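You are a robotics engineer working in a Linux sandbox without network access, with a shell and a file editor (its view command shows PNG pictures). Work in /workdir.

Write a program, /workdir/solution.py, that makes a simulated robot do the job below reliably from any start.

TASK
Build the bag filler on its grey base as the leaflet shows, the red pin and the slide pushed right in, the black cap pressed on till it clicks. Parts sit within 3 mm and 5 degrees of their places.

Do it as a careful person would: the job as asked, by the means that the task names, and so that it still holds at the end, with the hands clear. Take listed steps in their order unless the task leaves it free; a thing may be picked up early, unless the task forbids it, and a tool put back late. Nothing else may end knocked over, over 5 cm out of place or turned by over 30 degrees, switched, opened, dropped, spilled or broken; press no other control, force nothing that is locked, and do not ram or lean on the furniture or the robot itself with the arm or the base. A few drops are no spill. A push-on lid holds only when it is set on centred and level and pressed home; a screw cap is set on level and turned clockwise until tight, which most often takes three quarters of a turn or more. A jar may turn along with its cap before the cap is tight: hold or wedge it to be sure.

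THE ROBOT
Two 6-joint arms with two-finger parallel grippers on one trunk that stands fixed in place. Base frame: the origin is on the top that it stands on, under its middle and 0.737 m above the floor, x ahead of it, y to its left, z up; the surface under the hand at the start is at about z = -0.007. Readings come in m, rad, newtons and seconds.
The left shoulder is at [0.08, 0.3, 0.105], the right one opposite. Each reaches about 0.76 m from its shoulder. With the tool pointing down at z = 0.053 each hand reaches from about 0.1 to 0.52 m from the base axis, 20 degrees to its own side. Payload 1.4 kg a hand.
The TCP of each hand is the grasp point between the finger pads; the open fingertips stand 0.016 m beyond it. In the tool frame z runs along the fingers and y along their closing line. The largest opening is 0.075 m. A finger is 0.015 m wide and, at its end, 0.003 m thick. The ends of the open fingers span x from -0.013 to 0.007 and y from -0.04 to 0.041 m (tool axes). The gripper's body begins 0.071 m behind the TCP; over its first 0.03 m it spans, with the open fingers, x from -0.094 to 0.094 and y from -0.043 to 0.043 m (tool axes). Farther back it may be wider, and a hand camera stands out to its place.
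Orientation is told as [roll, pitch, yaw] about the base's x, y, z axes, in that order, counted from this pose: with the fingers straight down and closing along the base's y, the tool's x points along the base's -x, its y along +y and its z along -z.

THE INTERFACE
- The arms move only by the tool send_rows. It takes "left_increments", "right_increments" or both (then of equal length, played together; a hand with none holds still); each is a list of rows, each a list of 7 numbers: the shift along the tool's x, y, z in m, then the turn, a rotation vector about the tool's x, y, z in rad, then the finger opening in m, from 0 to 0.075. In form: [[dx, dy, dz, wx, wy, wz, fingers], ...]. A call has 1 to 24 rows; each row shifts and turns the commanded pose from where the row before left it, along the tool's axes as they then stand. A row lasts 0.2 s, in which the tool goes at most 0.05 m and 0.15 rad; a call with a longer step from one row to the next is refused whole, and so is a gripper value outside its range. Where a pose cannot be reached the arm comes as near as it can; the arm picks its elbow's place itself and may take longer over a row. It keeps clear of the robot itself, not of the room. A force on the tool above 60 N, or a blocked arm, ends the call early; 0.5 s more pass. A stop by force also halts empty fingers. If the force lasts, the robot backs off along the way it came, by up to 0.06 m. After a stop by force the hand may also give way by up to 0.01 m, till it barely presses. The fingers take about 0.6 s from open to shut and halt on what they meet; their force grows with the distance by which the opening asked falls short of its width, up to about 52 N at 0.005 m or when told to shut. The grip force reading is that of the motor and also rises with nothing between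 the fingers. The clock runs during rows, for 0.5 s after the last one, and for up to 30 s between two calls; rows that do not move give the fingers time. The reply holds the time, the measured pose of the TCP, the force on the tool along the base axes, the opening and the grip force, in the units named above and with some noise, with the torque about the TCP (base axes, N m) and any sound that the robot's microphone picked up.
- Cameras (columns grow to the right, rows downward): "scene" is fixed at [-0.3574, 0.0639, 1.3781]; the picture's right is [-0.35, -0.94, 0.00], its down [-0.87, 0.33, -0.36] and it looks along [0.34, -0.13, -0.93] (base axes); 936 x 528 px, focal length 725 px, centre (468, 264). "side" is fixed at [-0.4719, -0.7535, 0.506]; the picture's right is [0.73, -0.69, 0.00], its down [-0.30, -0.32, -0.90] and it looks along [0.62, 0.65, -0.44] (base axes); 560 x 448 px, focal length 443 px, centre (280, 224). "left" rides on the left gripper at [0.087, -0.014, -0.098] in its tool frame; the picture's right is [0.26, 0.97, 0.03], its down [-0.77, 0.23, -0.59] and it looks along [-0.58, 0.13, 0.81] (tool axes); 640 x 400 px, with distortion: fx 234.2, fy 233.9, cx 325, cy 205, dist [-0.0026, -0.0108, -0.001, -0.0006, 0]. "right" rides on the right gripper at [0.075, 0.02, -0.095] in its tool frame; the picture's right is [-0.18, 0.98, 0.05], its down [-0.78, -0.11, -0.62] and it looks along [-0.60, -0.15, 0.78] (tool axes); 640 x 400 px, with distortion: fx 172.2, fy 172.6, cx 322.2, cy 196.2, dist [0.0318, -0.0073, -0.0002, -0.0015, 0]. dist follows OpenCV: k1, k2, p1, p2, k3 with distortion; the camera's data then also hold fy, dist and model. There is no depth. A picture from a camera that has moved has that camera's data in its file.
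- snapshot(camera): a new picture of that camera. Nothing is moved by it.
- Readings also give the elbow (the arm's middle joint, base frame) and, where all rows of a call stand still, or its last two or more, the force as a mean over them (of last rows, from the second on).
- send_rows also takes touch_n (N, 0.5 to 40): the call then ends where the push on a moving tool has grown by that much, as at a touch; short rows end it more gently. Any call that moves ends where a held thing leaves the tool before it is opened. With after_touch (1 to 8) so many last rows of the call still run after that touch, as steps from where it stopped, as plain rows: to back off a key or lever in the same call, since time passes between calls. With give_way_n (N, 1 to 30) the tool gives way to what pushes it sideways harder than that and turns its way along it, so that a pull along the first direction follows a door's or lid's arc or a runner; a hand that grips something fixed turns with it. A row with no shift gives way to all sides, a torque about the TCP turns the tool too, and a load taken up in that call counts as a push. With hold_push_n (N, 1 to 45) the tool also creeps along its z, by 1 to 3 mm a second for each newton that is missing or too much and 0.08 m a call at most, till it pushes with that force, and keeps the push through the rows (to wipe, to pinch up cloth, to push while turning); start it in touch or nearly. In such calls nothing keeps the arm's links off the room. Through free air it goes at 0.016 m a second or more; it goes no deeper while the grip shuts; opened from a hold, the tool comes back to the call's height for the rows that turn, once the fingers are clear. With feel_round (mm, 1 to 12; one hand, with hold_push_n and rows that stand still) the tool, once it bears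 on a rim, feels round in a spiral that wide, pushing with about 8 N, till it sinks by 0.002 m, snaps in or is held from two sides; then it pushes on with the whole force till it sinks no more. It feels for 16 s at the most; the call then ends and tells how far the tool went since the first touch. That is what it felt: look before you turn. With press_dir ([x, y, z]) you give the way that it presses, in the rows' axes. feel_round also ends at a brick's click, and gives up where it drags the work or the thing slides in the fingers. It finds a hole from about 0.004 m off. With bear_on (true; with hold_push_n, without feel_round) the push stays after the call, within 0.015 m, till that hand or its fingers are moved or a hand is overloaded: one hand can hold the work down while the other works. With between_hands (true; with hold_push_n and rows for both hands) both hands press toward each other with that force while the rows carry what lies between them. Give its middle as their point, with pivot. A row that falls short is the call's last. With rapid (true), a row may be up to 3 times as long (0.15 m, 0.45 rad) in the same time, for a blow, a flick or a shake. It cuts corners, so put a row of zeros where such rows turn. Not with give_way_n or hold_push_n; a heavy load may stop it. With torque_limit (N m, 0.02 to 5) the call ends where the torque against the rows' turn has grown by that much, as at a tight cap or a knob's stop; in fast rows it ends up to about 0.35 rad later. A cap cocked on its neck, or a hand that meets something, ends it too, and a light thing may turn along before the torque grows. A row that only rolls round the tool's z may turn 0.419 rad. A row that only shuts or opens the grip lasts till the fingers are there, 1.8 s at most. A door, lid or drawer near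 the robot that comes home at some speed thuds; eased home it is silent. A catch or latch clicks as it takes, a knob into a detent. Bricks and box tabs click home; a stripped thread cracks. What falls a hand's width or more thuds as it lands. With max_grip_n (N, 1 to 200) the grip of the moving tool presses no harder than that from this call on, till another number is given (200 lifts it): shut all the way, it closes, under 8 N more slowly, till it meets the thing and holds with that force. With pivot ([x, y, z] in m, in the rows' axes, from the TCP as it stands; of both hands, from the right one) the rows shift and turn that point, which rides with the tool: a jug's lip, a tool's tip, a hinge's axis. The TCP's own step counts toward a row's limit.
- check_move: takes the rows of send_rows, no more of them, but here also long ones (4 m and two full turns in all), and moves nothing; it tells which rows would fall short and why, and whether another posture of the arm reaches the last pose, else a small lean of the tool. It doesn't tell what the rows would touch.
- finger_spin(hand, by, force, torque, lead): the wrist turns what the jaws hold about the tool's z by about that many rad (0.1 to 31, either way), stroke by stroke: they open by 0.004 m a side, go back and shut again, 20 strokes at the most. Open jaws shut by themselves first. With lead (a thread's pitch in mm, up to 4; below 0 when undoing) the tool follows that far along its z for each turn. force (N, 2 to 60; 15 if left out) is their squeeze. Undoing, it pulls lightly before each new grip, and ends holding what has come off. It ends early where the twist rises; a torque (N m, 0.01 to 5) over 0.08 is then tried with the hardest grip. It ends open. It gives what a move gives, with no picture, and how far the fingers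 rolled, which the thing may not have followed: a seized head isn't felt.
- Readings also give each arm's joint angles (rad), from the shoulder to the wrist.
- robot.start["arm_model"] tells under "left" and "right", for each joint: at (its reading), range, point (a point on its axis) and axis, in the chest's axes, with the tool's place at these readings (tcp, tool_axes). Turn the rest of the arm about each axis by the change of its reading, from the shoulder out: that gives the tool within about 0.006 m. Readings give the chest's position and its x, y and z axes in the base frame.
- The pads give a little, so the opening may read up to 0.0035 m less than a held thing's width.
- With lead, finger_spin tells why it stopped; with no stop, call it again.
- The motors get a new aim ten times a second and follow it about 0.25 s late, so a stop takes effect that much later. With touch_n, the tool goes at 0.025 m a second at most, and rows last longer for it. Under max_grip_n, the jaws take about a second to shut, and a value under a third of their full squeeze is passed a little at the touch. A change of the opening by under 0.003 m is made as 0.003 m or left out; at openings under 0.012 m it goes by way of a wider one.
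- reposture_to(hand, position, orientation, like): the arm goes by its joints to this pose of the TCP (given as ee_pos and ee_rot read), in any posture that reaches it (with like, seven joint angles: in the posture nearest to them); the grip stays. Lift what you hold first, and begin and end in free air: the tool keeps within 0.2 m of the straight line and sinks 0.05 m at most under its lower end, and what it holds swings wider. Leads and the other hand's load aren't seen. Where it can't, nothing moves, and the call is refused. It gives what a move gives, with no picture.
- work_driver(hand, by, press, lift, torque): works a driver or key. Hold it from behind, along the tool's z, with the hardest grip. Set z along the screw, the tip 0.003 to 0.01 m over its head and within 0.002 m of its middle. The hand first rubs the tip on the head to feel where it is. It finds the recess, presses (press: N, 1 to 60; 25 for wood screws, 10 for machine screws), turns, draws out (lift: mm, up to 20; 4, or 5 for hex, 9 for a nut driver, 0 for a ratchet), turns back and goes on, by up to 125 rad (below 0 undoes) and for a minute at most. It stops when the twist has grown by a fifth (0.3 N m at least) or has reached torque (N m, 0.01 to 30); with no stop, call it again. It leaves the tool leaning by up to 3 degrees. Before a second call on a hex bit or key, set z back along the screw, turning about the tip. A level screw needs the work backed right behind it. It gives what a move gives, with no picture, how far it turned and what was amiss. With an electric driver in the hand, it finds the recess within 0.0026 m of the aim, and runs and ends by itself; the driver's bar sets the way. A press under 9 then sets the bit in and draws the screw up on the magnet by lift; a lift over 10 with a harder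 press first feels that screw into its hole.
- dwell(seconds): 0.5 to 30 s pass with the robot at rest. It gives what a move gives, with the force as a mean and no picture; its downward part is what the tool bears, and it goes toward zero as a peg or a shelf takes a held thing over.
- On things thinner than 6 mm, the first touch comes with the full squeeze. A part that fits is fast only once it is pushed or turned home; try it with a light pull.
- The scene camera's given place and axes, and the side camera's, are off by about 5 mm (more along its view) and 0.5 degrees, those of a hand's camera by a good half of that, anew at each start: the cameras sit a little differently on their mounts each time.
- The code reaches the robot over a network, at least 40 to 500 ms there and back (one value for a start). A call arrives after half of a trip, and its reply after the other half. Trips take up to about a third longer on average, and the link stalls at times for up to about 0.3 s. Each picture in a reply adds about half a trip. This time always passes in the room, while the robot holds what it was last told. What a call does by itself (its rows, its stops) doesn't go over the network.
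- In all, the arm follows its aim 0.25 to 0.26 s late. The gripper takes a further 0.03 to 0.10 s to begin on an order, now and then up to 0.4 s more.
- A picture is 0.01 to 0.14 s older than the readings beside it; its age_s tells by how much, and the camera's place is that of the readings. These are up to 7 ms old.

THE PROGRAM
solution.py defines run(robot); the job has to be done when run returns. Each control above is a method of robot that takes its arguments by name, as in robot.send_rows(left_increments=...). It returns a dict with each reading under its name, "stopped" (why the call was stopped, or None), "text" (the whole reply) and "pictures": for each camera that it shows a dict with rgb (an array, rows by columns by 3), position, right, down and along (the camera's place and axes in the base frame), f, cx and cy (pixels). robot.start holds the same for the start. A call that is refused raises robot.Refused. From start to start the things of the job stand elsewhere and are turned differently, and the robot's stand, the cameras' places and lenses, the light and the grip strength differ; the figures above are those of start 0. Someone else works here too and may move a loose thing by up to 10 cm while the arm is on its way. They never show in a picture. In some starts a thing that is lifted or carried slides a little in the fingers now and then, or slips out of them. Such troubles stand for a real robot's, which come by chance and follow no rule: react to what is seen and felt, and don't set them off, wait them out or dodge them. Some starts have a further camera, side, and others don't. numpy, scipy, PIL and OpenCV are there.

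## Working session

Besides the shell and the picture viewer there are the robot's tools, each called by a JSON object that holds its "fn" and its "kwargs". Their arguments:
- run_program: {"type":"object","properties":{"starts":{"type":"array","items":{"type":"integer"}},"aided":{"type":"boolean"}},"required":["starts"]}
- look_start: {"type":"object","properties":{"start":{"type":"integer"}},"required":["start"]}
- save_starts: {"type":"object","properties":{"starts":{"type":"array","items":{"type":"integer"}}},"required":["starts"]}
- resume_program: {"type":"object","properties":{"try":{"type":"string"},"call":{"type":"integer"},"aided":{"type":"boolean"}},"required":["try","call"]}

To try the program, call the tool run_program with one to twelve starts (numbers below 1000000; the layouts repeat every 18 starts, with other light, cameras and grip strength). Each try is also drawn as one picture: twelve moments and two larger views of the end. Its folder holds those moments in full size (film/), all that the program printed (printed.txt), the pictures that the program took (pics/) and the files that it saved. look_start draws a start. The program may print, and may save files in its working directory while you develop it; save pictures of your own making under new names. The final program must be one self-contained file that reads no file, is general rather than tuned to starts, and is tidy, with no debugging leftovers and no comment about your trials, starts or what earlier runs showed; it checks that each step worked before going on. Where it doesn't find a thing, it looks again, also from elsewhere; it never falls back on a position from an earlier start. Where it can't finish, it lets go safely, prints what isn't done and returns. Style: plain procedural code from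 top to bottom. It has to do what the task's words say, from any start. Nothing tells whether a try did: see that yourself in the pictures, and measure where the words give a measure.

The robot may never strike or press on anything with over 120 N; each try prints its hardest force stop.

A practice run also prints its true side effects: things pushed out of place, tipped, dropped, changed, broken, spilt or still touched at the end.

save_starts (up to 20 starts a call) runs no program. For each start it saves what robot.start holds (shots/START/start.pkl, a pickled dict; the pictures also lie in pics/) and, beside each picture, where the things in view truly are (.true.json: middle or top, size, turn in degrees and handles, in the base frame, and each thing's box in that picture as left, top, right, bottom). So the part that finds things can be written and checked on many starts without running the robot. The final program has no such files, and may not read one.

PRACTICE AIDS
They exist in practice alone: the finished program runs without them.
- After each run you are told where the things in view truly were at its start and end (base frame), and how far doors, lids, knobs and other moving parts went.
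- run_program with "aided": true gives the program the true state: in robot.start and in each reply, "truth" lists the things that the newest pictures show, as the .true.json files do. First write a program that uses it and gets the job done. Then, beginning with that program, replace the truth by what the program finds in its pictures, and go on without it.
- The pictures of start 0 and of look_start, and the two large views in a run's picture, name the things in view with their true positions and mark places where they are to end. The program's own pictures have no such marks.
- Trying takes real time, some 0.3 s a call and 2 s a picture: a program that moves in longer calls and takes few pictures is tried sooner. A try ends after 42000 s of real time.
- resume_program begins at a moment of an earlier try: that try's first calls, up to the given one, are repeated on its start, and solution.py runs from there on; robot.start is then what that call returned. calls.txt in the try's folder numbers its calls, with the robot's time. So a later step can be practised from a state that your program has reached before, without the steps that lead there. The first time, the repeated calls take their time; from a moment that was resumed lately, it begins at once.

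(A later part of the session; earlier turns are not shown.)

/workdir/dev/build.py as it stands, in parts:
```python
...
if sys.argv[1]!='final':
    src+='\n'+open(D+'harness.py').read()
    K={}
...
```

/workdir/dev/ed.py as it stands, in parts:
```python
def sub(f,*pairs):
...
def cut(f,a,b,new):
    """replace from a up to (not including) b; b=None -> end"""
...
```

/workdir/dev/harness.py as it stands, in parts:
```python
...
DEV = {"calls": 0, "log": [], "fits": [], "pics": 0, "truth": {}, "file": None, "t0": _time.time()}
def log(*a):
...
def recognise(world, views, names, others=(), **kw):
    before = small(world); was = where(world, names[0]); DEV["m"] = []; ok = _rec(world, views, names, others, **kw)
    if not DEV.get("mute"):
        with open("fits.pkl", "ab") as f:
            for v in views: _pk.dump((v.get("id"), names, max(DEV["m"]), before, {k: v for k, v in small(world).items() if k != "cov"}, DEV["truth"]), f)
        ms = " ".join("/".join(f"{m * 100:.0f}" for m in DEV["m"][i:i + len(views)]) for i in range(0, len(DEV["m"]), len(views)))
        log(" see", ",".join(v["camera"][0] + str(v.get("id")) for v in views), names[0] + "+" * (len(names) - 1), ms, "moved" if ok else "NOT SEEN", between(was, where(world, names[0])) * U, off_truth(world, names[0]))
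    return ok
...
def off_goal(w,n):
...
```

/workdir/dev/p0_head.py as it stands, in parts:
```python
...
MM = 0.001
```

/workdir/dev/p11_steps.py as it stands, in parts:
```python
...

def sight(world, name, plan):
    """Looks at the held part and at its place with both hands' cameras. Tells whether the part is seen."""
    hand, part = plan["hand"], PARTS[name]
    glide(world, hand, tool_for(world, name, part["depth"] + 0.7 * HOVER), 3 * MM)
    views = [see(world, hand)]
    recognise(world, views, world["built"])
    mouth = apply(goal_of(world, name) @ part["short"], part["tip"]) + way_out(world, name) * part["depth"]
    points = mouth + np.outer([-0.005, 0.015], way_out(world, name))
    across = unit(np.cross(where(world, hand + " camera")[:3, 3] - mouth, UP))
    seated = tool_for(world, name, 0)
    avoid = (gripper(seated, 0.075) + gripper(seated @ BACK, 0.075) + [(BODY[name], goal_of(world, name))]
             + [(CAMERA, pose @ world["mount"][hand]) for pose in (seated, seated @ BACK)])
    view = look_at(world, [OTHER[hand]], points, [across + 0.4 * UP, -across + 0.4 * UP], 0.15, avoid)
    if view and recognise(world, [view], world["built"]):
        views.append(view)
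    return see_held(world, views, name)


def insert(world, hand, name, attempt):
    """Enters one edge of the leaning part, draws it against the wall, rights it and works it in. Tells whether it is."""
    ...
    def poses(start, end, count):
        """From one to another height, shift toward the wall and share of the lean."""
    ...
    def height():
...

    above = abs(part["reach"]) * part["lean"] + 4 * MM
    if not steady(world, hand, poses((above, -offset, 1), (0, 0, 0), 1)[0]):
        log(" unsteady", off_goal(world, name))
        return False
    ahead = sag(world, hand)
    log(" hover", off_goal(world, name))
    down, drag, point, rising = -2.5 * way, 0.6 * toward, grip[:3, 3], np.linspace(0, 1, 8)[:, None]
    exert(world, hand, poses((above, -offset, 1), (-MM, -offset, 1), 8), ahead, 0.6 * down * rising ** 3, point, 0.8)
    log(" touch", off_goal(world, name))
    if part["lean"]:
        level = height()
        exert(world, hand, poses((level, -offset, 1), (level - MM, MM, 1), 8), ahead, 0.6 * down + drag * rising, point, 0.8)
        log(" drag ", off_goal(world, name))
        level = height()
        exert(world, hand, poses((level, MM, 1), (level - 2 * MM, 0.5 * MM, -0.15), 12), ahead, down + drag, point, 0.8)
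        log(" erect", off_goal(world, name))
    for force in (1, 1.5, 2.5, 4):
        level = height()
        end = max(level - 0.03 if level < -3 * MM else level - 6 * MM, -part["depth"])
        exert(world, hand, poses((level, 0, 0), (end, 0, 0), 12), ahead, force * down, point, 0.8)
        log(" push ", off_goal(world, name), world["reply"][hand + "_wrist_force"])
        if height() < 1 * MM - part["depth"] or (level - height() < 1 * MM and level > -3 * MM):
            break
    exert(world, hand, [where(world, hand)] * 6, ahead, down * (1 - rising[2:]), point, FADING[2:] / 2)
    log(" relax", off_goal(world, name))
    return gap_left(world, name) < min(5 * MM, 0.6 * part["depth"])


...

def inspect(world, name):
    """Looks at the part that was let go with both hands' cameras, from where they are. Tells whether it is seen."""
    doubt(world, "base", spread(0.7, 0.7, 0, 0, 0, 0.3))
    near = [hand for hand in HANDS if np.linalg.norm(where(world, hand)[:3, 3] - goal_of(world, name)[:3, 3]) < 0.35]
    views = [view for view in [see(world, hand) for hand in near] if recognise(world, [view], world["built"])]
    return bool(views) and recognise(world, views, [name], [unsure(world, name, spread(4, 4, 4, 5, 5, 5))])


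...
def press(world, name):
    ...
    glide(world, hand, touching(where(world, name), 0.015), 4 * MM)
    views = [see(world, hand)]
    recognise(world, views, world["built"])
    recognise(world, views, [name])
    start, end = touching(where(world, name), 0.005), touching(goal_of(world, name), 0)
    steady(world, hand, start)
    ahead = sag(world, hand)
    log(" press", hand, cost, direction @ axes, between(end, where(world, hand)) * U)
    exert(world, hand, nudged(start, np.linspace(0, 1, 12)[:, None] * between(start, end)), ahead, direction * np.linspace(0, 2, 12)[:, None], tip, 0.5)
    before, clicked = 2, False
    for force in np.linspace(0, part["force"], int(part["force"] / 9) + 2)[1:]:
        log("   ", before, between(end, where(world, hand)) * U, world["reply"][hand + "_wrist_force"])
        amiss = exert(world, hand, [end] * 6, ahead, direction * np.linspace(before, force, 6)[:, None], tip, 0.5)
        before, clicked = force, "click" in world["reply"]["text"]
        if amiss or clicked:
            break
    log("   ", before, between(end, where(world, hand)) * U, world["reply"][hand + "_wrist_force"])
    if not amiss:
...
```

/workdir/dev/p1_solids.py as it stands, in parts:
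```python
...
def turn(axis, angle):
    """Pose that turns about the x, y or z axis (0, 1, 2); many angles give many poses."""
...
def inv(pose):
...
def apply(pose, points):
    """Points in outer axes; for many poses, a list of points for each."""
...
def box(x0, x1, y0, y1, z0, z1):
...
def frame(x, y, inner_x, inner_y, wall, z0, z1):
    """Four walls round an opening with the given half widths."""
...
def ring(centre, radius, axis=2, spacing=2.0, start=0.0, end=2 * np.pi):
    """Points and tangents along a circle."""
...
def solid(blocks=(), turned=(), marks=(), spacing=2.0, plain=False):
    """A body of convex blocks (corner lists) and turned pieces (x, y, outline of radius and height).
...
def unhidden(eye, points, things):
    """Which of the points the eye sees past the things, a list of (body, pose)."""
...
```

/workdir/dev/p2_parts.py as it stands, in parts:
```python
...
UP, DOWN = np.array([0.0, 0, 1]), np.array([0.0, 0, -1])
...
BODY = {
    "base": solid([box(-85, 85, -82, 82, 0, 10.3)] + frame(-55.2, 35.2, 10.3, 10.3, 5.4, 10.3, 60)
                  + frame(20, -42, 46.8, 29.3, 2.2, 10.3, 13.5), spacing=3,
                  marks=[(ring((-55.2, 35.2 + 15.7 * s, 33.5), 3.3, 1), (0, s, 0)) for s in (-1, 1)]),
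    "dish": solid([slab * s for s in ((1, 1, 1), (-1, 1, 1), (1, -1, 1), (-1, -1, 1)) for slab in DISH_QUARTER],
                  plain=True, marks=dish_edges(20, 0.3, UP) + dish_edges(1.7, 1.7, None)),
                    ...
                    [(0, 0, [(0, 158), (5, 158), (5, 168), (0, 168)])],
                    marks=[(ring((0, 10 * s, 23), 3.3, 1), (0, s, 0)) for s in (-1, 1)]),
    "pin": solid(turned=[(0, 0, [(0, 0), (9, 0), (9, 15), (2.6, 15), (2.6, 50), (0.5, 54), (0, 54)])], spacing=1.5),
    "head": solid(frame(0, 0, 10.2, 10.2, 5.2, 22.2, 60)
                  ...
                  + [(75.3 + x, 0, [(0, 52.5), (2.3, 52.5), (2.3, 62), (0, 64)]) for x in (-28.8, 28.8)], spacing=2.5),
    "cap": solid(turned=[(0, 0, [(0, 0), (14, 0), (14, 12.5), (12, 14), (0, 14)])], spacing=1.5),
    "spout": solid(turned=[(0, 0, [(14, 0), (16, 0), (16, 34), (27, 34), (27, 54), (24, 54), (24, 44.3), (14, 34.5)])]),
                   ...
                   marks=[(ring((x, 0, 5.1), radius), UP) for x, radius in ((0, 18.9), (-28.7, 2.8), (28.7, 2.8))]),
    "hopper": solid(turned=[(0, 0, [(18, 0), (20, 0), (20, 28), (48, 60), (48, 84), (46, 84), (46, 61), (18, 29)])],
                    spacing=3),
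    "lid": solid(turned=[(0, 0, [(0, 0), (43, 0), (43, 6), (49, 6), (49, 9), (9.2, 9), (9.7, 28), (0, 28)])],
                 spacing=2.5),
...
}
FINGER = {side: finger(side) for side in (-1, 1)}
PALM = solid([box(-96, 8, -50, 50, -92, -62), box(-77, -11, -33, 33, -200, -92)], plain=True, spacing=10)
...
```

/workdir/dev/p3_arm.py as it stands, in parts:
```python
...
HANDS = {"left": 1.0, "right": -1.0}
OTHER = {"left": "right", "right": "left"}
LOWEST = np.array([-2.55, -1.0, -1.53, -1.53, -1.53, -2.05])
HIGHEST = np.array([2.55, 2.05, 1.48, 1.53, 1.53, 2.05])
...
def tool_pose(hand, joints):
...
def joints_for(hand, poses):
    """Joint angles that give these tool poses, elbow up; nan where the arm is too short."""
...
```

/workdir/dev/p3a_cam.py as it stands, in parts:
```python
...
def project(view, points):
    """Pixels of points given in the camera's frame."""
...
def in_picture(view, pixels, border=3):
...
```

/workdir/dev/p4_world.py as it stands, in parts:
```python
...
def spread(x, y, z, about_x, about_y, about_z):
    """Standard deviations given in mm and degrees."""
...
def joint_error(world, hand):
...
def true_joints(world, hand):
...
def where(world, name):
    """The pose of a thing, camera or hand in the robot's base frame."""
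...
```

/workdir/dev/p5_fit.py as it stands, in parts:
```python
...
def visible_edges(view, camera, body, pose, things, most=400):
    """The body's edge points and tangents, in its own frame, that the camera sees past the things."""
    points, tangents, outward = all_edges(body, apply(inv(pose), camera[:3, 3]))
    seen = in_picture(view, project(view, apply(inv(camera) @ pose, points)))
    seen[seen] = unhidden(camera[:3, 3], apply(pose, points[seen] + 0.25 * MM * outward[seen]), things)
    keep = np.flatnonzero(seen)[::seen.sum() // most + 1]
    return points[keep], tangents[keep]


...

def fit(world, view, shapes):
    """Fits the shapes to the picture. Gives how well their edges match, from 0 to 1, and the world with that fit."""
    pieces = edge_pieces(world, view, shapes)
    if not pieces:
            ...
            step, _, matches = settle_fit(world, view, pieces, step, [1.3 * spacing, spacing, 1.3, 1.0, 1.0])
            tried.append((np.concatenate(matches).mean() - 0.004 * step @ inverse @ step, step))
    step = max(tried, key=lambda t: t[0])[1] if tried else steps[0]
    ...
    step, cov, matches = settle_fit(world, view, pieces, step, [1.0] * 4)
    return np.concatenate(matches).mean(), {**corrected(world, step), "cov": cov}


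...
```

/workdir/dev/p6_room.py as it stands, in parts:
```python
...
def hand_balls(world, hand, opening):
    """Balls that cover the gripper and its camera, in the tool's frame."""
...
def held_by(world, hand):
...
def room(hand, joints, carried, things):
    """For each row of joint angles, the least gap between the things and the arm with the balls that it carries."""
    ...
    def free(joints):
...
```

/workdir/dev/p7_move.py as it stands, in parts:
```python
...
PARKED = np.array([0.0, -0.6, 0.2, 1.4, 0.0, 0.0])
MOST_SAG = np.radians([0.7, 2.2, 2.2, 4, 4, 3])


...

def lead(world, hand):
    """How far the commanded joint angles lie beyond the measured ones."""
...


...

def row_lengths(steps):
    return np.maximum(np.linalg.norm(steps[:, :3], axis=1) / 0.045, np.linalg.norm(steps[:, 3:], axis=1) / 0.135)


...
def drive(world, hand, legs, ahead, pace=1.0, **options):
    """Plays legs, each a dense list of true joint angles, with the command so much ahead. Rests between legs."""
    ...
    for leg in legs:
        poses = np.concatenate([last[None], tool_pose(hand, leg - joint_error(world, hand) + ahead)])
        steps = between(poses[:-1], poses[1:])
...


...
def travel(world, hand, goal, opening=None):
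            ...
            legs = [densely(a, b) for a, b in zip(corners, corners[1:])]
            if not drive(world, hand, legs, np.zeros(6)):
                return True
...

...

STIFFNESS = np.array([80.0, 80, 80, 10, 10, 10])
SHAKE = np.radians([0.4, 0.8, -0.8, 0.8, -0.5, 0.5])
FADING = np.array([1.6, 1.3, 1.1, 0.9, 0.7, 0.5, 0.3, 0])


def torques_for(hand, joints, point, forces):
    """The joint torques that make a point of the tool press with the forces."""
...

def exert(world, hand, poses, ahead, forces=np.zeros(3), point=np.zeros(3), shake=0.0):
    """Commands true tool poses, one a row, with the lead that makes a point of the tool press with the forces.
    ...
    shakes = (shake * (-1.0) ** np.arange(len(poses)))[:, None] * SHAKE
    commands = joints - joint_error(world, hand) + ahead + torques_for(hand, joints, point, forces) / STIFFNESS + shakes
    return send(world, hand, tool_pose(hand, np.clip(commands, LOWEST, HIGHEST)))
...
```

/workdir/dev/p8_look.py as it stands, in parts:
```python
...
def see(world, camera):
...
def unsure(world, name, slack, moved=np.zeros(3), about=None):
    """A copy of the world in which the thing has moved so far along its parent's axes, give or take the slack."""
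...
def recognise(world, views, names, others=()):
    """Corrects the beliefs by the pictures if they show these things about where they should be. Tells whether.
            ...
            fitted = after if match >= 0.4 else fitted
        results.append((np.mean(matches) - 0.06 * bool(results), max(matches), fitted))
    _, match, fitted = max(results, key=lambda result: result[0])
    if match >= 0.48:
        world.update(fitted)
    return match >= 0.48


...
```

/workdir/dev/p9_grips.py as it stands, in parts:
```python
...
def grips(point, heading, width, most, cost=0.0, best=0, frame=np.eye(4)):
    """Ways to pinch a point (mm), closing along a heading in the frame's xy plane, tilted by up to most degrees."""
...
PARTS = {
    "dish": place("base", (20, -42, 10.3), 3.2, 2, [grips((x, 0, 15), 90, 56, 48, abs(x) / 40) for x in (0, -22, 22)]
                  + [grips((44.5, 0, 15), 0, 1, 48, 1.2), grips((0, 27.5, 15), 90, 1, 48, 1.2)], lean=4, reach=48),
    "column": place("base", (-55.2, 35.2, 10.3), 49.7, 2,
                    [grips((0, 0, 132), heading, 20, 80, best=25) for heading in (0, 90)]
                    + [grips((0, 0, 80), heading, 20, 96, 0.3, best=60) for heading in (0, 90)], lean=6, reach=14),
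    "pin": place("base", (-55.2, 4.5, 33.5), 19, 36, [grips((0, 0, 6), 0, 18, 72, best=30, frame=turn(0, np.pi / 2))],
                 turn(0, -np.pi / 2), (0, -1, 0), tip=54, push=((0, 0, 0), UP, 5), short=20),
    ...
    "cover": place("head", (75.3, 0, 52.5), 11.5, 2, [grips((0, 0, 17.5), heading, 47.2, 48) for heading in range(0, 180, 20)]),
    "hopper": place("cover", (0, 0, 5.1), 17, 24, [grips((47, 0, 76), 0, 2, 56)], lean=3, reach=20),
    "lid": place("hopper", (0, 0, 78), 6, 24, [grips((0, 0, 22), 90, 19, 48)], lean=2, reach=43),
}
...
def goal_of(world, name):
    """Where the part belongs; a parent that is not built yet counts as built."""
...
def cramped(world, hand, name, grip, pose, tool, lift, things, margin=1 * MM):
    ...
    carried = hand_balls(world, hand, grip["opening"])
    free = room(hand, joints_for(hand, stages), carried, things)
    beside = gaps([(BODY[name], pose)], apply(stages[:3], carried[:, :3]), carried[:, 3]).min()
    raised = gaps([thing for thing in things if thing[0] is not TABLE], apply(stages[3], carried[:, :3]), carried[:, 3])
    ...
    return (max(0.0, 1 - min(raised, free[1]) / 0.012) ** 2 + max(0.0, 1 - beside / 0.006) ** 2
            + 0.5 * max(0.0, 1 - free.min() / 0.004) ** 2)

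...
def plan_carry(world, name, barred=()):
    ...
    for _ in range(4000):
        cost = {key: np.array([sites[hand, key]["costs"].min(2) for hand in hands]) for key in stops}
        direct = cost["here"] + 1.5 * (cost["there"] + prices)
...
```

```bash
cd /workdir/dev; python3 - <<'E'
from ed import *
cut('p2_parts.py','    "base": solid(','    "dish":','''    "base": solid([box(-84.5, 84.5, -81.5, 81.5, 0.8, 11.2)] + frame(-55, 35, 10.3, 10.3, 5.5, 12, 60)
                  + frame(20, -42, 46, 29, 3, 12, 15.3), spacing=3,
                  marks=[(ring((-55, 35 + 15.8 * s, 34), 3.6, 1), (0, s, 0)) for s in (-1, 1)]),
''')
sub('p2_parts.py','ring((0, 10 * s, 23), 3.3, 1)','ring((0, 10 * s, 22), 3.6, 1)',
'(9, 15), (2.6, 15), (2.6, 50), (0.5, 54)','(9, 15.3), (2.8, 15.3), (2.8, 50), (1, 54)',
'(14, 12.5), (12, 14)','(14, 12), (11.6, 14)',
'[(18, 0), (20, 0), (20, 28), (48, 60), (48, 84), (46, 84), (46, 61), (18, 29)]','[(18.4, 0), (20.2, 0), (20.2, 23.5), (48, 58), (48, 84), (45.3, 84), (45.3, 59.6), (18.4, 24.2)]',
'(43, 0), (43, 6), (49, 6), (49, 9), (9.2, 9), (9.7, 28)','(42, 0), (42, 6.3), (49, 6.3), (49, 9.5), (9.5, 10), (9.9, 28)')
sub('p9_grips.py','(20, -42, 10.3), 3.2,','(20, -42, 12), 3.3,','(-55.2, 35.2, 10.3), 49.7','(-55, 35, 12), 48','(-55.2, 4.5, 33.5), 19, 36, [grips((0, 0, 6), 0, 18, 72, best=30, frame=turn(0, np.pi / 2))],','(-55, 3.7, 34), 19, 36,\n                 [grips((0, 0, z), 0, 18, 72, cost, 25, turn(0, np.pi / 2)) for z, cost in ((6, 0), (3, 0.2))],',
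'grips((47, 0, 76), 0, 2, 56)','grips((46.6, 0, 76), 0, 3, 56)','grips((0, 0, 22), 90, 19, 48)','grips((0, 0, 22), 90, 20, 48)',
'''    free = room(hand, joints_for(hand, stages), carried, things)
''','''    free = room(hand, joints_for(hand, stages), np.vstack([carried, hand_balls(world, hand, grip["width"])]), things)
''','0.5 * max(0.0, 1 - free.min() / 0.004) ** 2','1.5 * max(0.0, 1 - free.min() / 0.005) ** 2')
sub('p2_parts.py','FINGER = {side','WEIGHT = {"column": 2.5, "head": 8.0, "slide": 1.3, "cover": 0.6, "hopper": 0.8, "dish": 0.6}\nFINGER = {side')
# vision
sub('p5_fit.py','''    seen = in_picture(view, project(view, apply(inv(camera) @ pose, points)))
    seen[seen] = unhidden(camera[:3, 3], apply(pose, points[seen] + 0.25 * MM * outward[seen]), things)
    keep = np.flatnonzero(seen)[::seen.sum() // most + 1]
''','''    pixels = project(view, apply(inv(camera) @ pose, points))
    seen = in_picture(view, pixels)
    seen[seen] = unhidden(camera[:3, 3], apply(pose, points[seen] + 0.25 * MM * outward[seen]), things)
    keep = np.flatnonzero(seen)[np.sort(np.unique(pixels[seen] // 1.5, axis=0, return_index=True)[1])]
    keep = keep[::len(keep) // most + 1]
''','''            tried.append((np.concatenate(matches).mean() - 0.004''','''            tried.append((match_of(matches) - 0.004''','''    return np.concatenate(matches).mean(), {''','''    return match_of(matches), {''',
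'''def fit(world''','''def match_of(weights):
    """The mean weight of the edges, drawn toward that of a chance fit where they are few."""
    return np.concatenate(weights + [np.full(15, 0.35)]).mean()


def fit(world''')
sub('p8_look.py','''        results.append((np.mean(matches) - 0.06 * bool(results), max(matches), fitted))
    _, match, fitted = max(results, key=lambda result: result[0])
    if match >= 0.48:
        world.update(fitted)
    return match >= 0.48
''','''        results.append((max(matches) >= 0.48, np.mean(matches) - 0.05 * bool(results), fitted))
    seen, _, fitted = max(results, key=lambda result: result[:2])
    if seen:
        world.update(fitted)
    return seen


def see_work(world, view):
    """Finds what is built so far, which may have been shifted. Tells whether the picture shows it."""
    return recognise(world, [view], world["built"], [unsure(world, "base", spread(7, 7, 0, 0, 0, 3))])
''')
sub('p11_steps.py','''    views = [see(world, hand)]
    recognise(world, views, world["built"])
    mouth''','''    views = [see(world, hand)]
    see_work(world, views[0])
    mouth''','''    if view and recognise(world, [view], world["built"]):
        views.append(view)''','''    if view and see_work(world, view):
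        views.insert(0, view)''','if recognise(world, [view], world["built"])]','if see_work(world, view)]','''    recognise(world, views, world["built"])
    recognise(world, views, [name])''','''    see_work(world, views[0])
    recognise(world, views, [name])''',
'''def inspect(world, name):
    """Looks at the part that was let go with both hands' cameras, from where they are. Tells whether it is seen."""''','''def inspect(world, name, hands):
    """Looks at the part that was let go with the hands' cameras, from where they are. Tells whether it is seen."""''',
'''    near = [hand for hand in HANDS if np.linalg.norm(where(world, hand)[:3, 3] - goal_of(world, name)[:3, 3]) < 0.35]
''','','for hand in near]','for hand in hands]','spread(4, 4, 4, 5, 5, 5)','spread(4, 4, 4, 6, 6, 6)',
'''    inspect(world, name)
    log("let go"''','''    inspect(world, name, [OTHER[hand], hand])
    log("let go"''','''        inspect(world, name)
''','''        inspect(world, name, HANDS)
''',
'''        sight(world, name, plan)
        if insert(world, hand, name, attempt):
            break
''','''        sight(world, name, plan)
        if insert(world, hand, name, attempt):
            break
    else:
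        raise SystemError("no entry")
''')
cut('p11_steps.py','    exert(world, hand, poses((above, -offset, 1), (-MM, -offset, 1), 8)','    exert(world, hand, [where(world, hand)] * 6','''    exert(world, hand, poses((above, -offset, 1), (-4 * MM, -offset, 1), 10), ahead, shake=0.8)
    log(" touch", off_goal(world, name))
    if part["lean"]:
        level = height()
        exert(world, hand, poses((level - 2 * MM, -offset, 1), (level - MM, MM, 1), 8), ahead, (0.6 * down + drag) * rising, point, 0.8)
        log(" drag ", off_goal(world, name))
        level = height()
        exert(world, hand, poses((level - MM, MM, 1), (level - 2 * MM, 0.5 * MM, -0.15), 12), ahead, 0.8 * down + drag, point, 0.8)
        log(" erect", off_goal(world, name))
    for force in (0.4, 1, 2, 4):
        level = height()
        end = max(level - 0.03 if level < -3 * MM else level - 6 * MM, -part["depth"] - MM)
        exert(world, hand, poses((level - MM, 0, 0), (end, 0, 0), 12), ahead, force * down, point, 0.8)
        log(" push ", off_goal(world, name), world["reply"][hand + "_wrist_force"])
        if height() < 1 * MM - part["depth"] or (level - height() < 1 * MM and level > -3 * MM):
            break
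''')
sub('p11_steps.py','ahead, down * (1 - rising[2:]), point, FADING[2:] / 2)','ahead, 0.4 * down, point, FADING[2:] / 2)',
''', ahead, direction * np.linspace(0, 2, 12)[:, None], tip, 0.5)
    before, clicked = 2, False''',''', ahead, shake=0.8)
    before, clicked = 0, False''')
# load compensation
s=open('p7_move.py').read(); a=s.index('def torques_for('); b=s.index('def exert('); tf=s[a:b]; s=s[:a]+s[b:]; open('p7_move.py','w').write(s)
cut('p7_move.py','def lead(','def row_lengths(',tf+'''def commands_for(world, hand, joints):
    """The joint angles to command for true ones, with the lead that bears the held part."""
    held = held_by(world, hand)
    middle = apply(world["value"][held], BODY[held]["skin"].mean(0)) if held else np.zeros(3)
    return joints - joint_error(world, hand) + torques_for(hand, joints, middle, UP * WEIGHT.get(held, 0)) / STIFFNESS


def lead(world, hand):
    """How far the command lies beyond the one for the measured joint angles."""
    return joints_for(hand, world["aim"][hand]) - commands_for(world, hand, true_joints(world, hand))


def sag(world, hand):
    """The lead, as far as friction and weight can account for it."""
    return np.clip(np.nan_to_num(lead(world, hand)), -MOST_SAG, MOST_SAG)


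''')
sub('p7_move.py','tool_pose(hand, leg - joint_error(world, hand) + ahead)','tool_pose(hand, np.clip(commands_for(world, hand, leg) + ahead, LOWEST, HIGHEST))',
'commands = joints - joint_error(world, hand) + ahead','commands = commands_for(world, hand, joints) + ahead',
'STIFFNESS = np.array([80.0, 80, 80, 10, 10, 10])\n','','MOST_SAG = np.radians([0.7, 2.2, 2.2, 4, 4, 3])\n','STIFFNESS = np.array([80.0, 80, 80, 10, 10, 10])\nUSUAL_SAG = np.radians([0, 0.25, -0.4, 0.3, 0, 0])\nMOST_SAG = np.radians([0.7, 1.6, 1.8, 3.5, 3, 2.5])\n','drive(world, hand, legs, np.zeros(6))','drive(world, hand, legs, USUAL_SAG)')
sub('harness.py','''        log(" see", ''','''        if not (DEV.get("brief") and ok and names[0] == "base"): log(" see", ''')
E
python3 build.py m4 start=3
```

```text
(no output)
```

{"fn": "run_program", "kwargs": {"starts": [3], "aided": true}}

```text
start 3: the program ran to its end; ended at 847 s after 459 calls; force stops 0; side effects: none; picture: runs/015_start3/film.png
truly, at the start (base frame, m): filler base middle [0.336, 0.051, 0.026], turned -99.0 degrees; spill dish middle [0.475, 0.08, 0.006], turned 85.0 degrees; filler column middle [0.385, 0.192, 0.08], turned -10.0 degrees; red locking pin middle [0.343, 0.396, 0.02], turned -99.0 degrees; filler head middle [0.404, 0.304, 0.036], turned -107.0 degrees; bag spout middle [0.215, -0.066, 0.023], turned -173.0 degrees; portion slide middle [0.31, -0.226, 0.017], turned 154.0 degrees; slide cover middle [0.109, 0.057, 0.007], turned -90.0 degrees; cracker hopper middle [0.543, -0.255, 0.038], turned 113.0 degrees; hopper lid middle [0.452, -0.117, 0.01], turned -101.0 degrees; column cap middle [0.261, 0.393, 0.003], turned -97.0 degrees; filler parts board middle [0.43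, 0.312, 0.011], turned -99.0 degrees; insulating bar middle [0.288, -0.4, 0.002], turned 5.0 degrees; black arm grip middle [0.443, -0.461, 0.004], turned -127.0 degrees; jaw cover middle [0.192, -0.468, 0.001], turned -21.0 degrees; brass terminal nut middle [0.243, -0.569, 0.002], turned -61.0 degrees
truly, at the end (base frame, m): filler base middle [0.35, 0.065, 0.026], turned -98.0 degrees; spill dish middle [0.305, 0.052, 0.018], turned -98.0 degrees; filler column middle [0.392, 0.114, 0.092], turned -98.0 degrees; red locking pin middle [0.386, 0.116, 0.029], turned -99.0 degrees; filler head middle [0.358, 0.072, 0.124], turned -98.0 degrees; bag spout middle [0.305, 0.051, 0.093], turned -112.0 degrees; portion slide middle [0.388, 0.039, 0.145], turned -98.0 degrees; slide cover middle [0.381, 0.038, 0.157], turned -97.0 degrees; cracker hopper middle [0.38, 0.037, 0.194], turned 157.0 degrees; hopper lid middle [0.38, 0.035, 0.243], turned -83.0 degrees; column cap middle [0.391, 0.113, 0.175], turned -158.0 degrees; insulating bar middle [0.288, -0.4, 0.002], turned 5.0 degrees; jaw cover middle [0.192, -0.468, 0.001], turned -21.0 degrees; filler parts board middle [0.43, 0.312, 0.011], turned -99.0 degrees; brass terminal nut middle [0.169, -0.547, 0.002], turned -81.0 degrees; black arm grip middle [0.443, -0.461, 0.004], turned -127.0 degrees
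```

```bash
cd /workdir; ls dev runs; wc -l dev/p*.py
```

```text
dev:
ba.pkl
ba.py
base0.py
build.py
calls.py
ed.py
err.py
fake0.py
fing.py
harness.py
kin0.py
lib.py
m1.py
m2.py
m3.py
m4.py
order.txt
p0_head.py
p11_steps.py
p1_solids.py
p2_parts.py
p3_arm.py
p3a_cam.py
p4_world.py
p5_fit.py
p6_room.py
p7_move.py
p8_look.py
p9_grips.py
rect.py
refit.py
shapes_par.py
sheet.py
t.py
t_edge.py
t_ekf.py
t_plan.py
views0.py
x.npy

runs:
002_start1
003_start1
005_start1
006_start1
007_start1
009_start3
010_start3
011_start3
012_start3
013_start3
014_start3
015_start3
   10 dev/p0_head.py
  287 dev/p11_steps.py
  189 dev/p1_solids.py
   81 dev/p2_parts.py
   60 dev/p3_arm.py
   46 dev/p3a_cam.py
  133 dev/p4_world.py
  151 dev/p5_fit.py
  118 dev/p6_room.py
  154 dev/p7_move.py
   79 dev/p8_look.py
  166 dev/p9_grips.py
 1474 total
```

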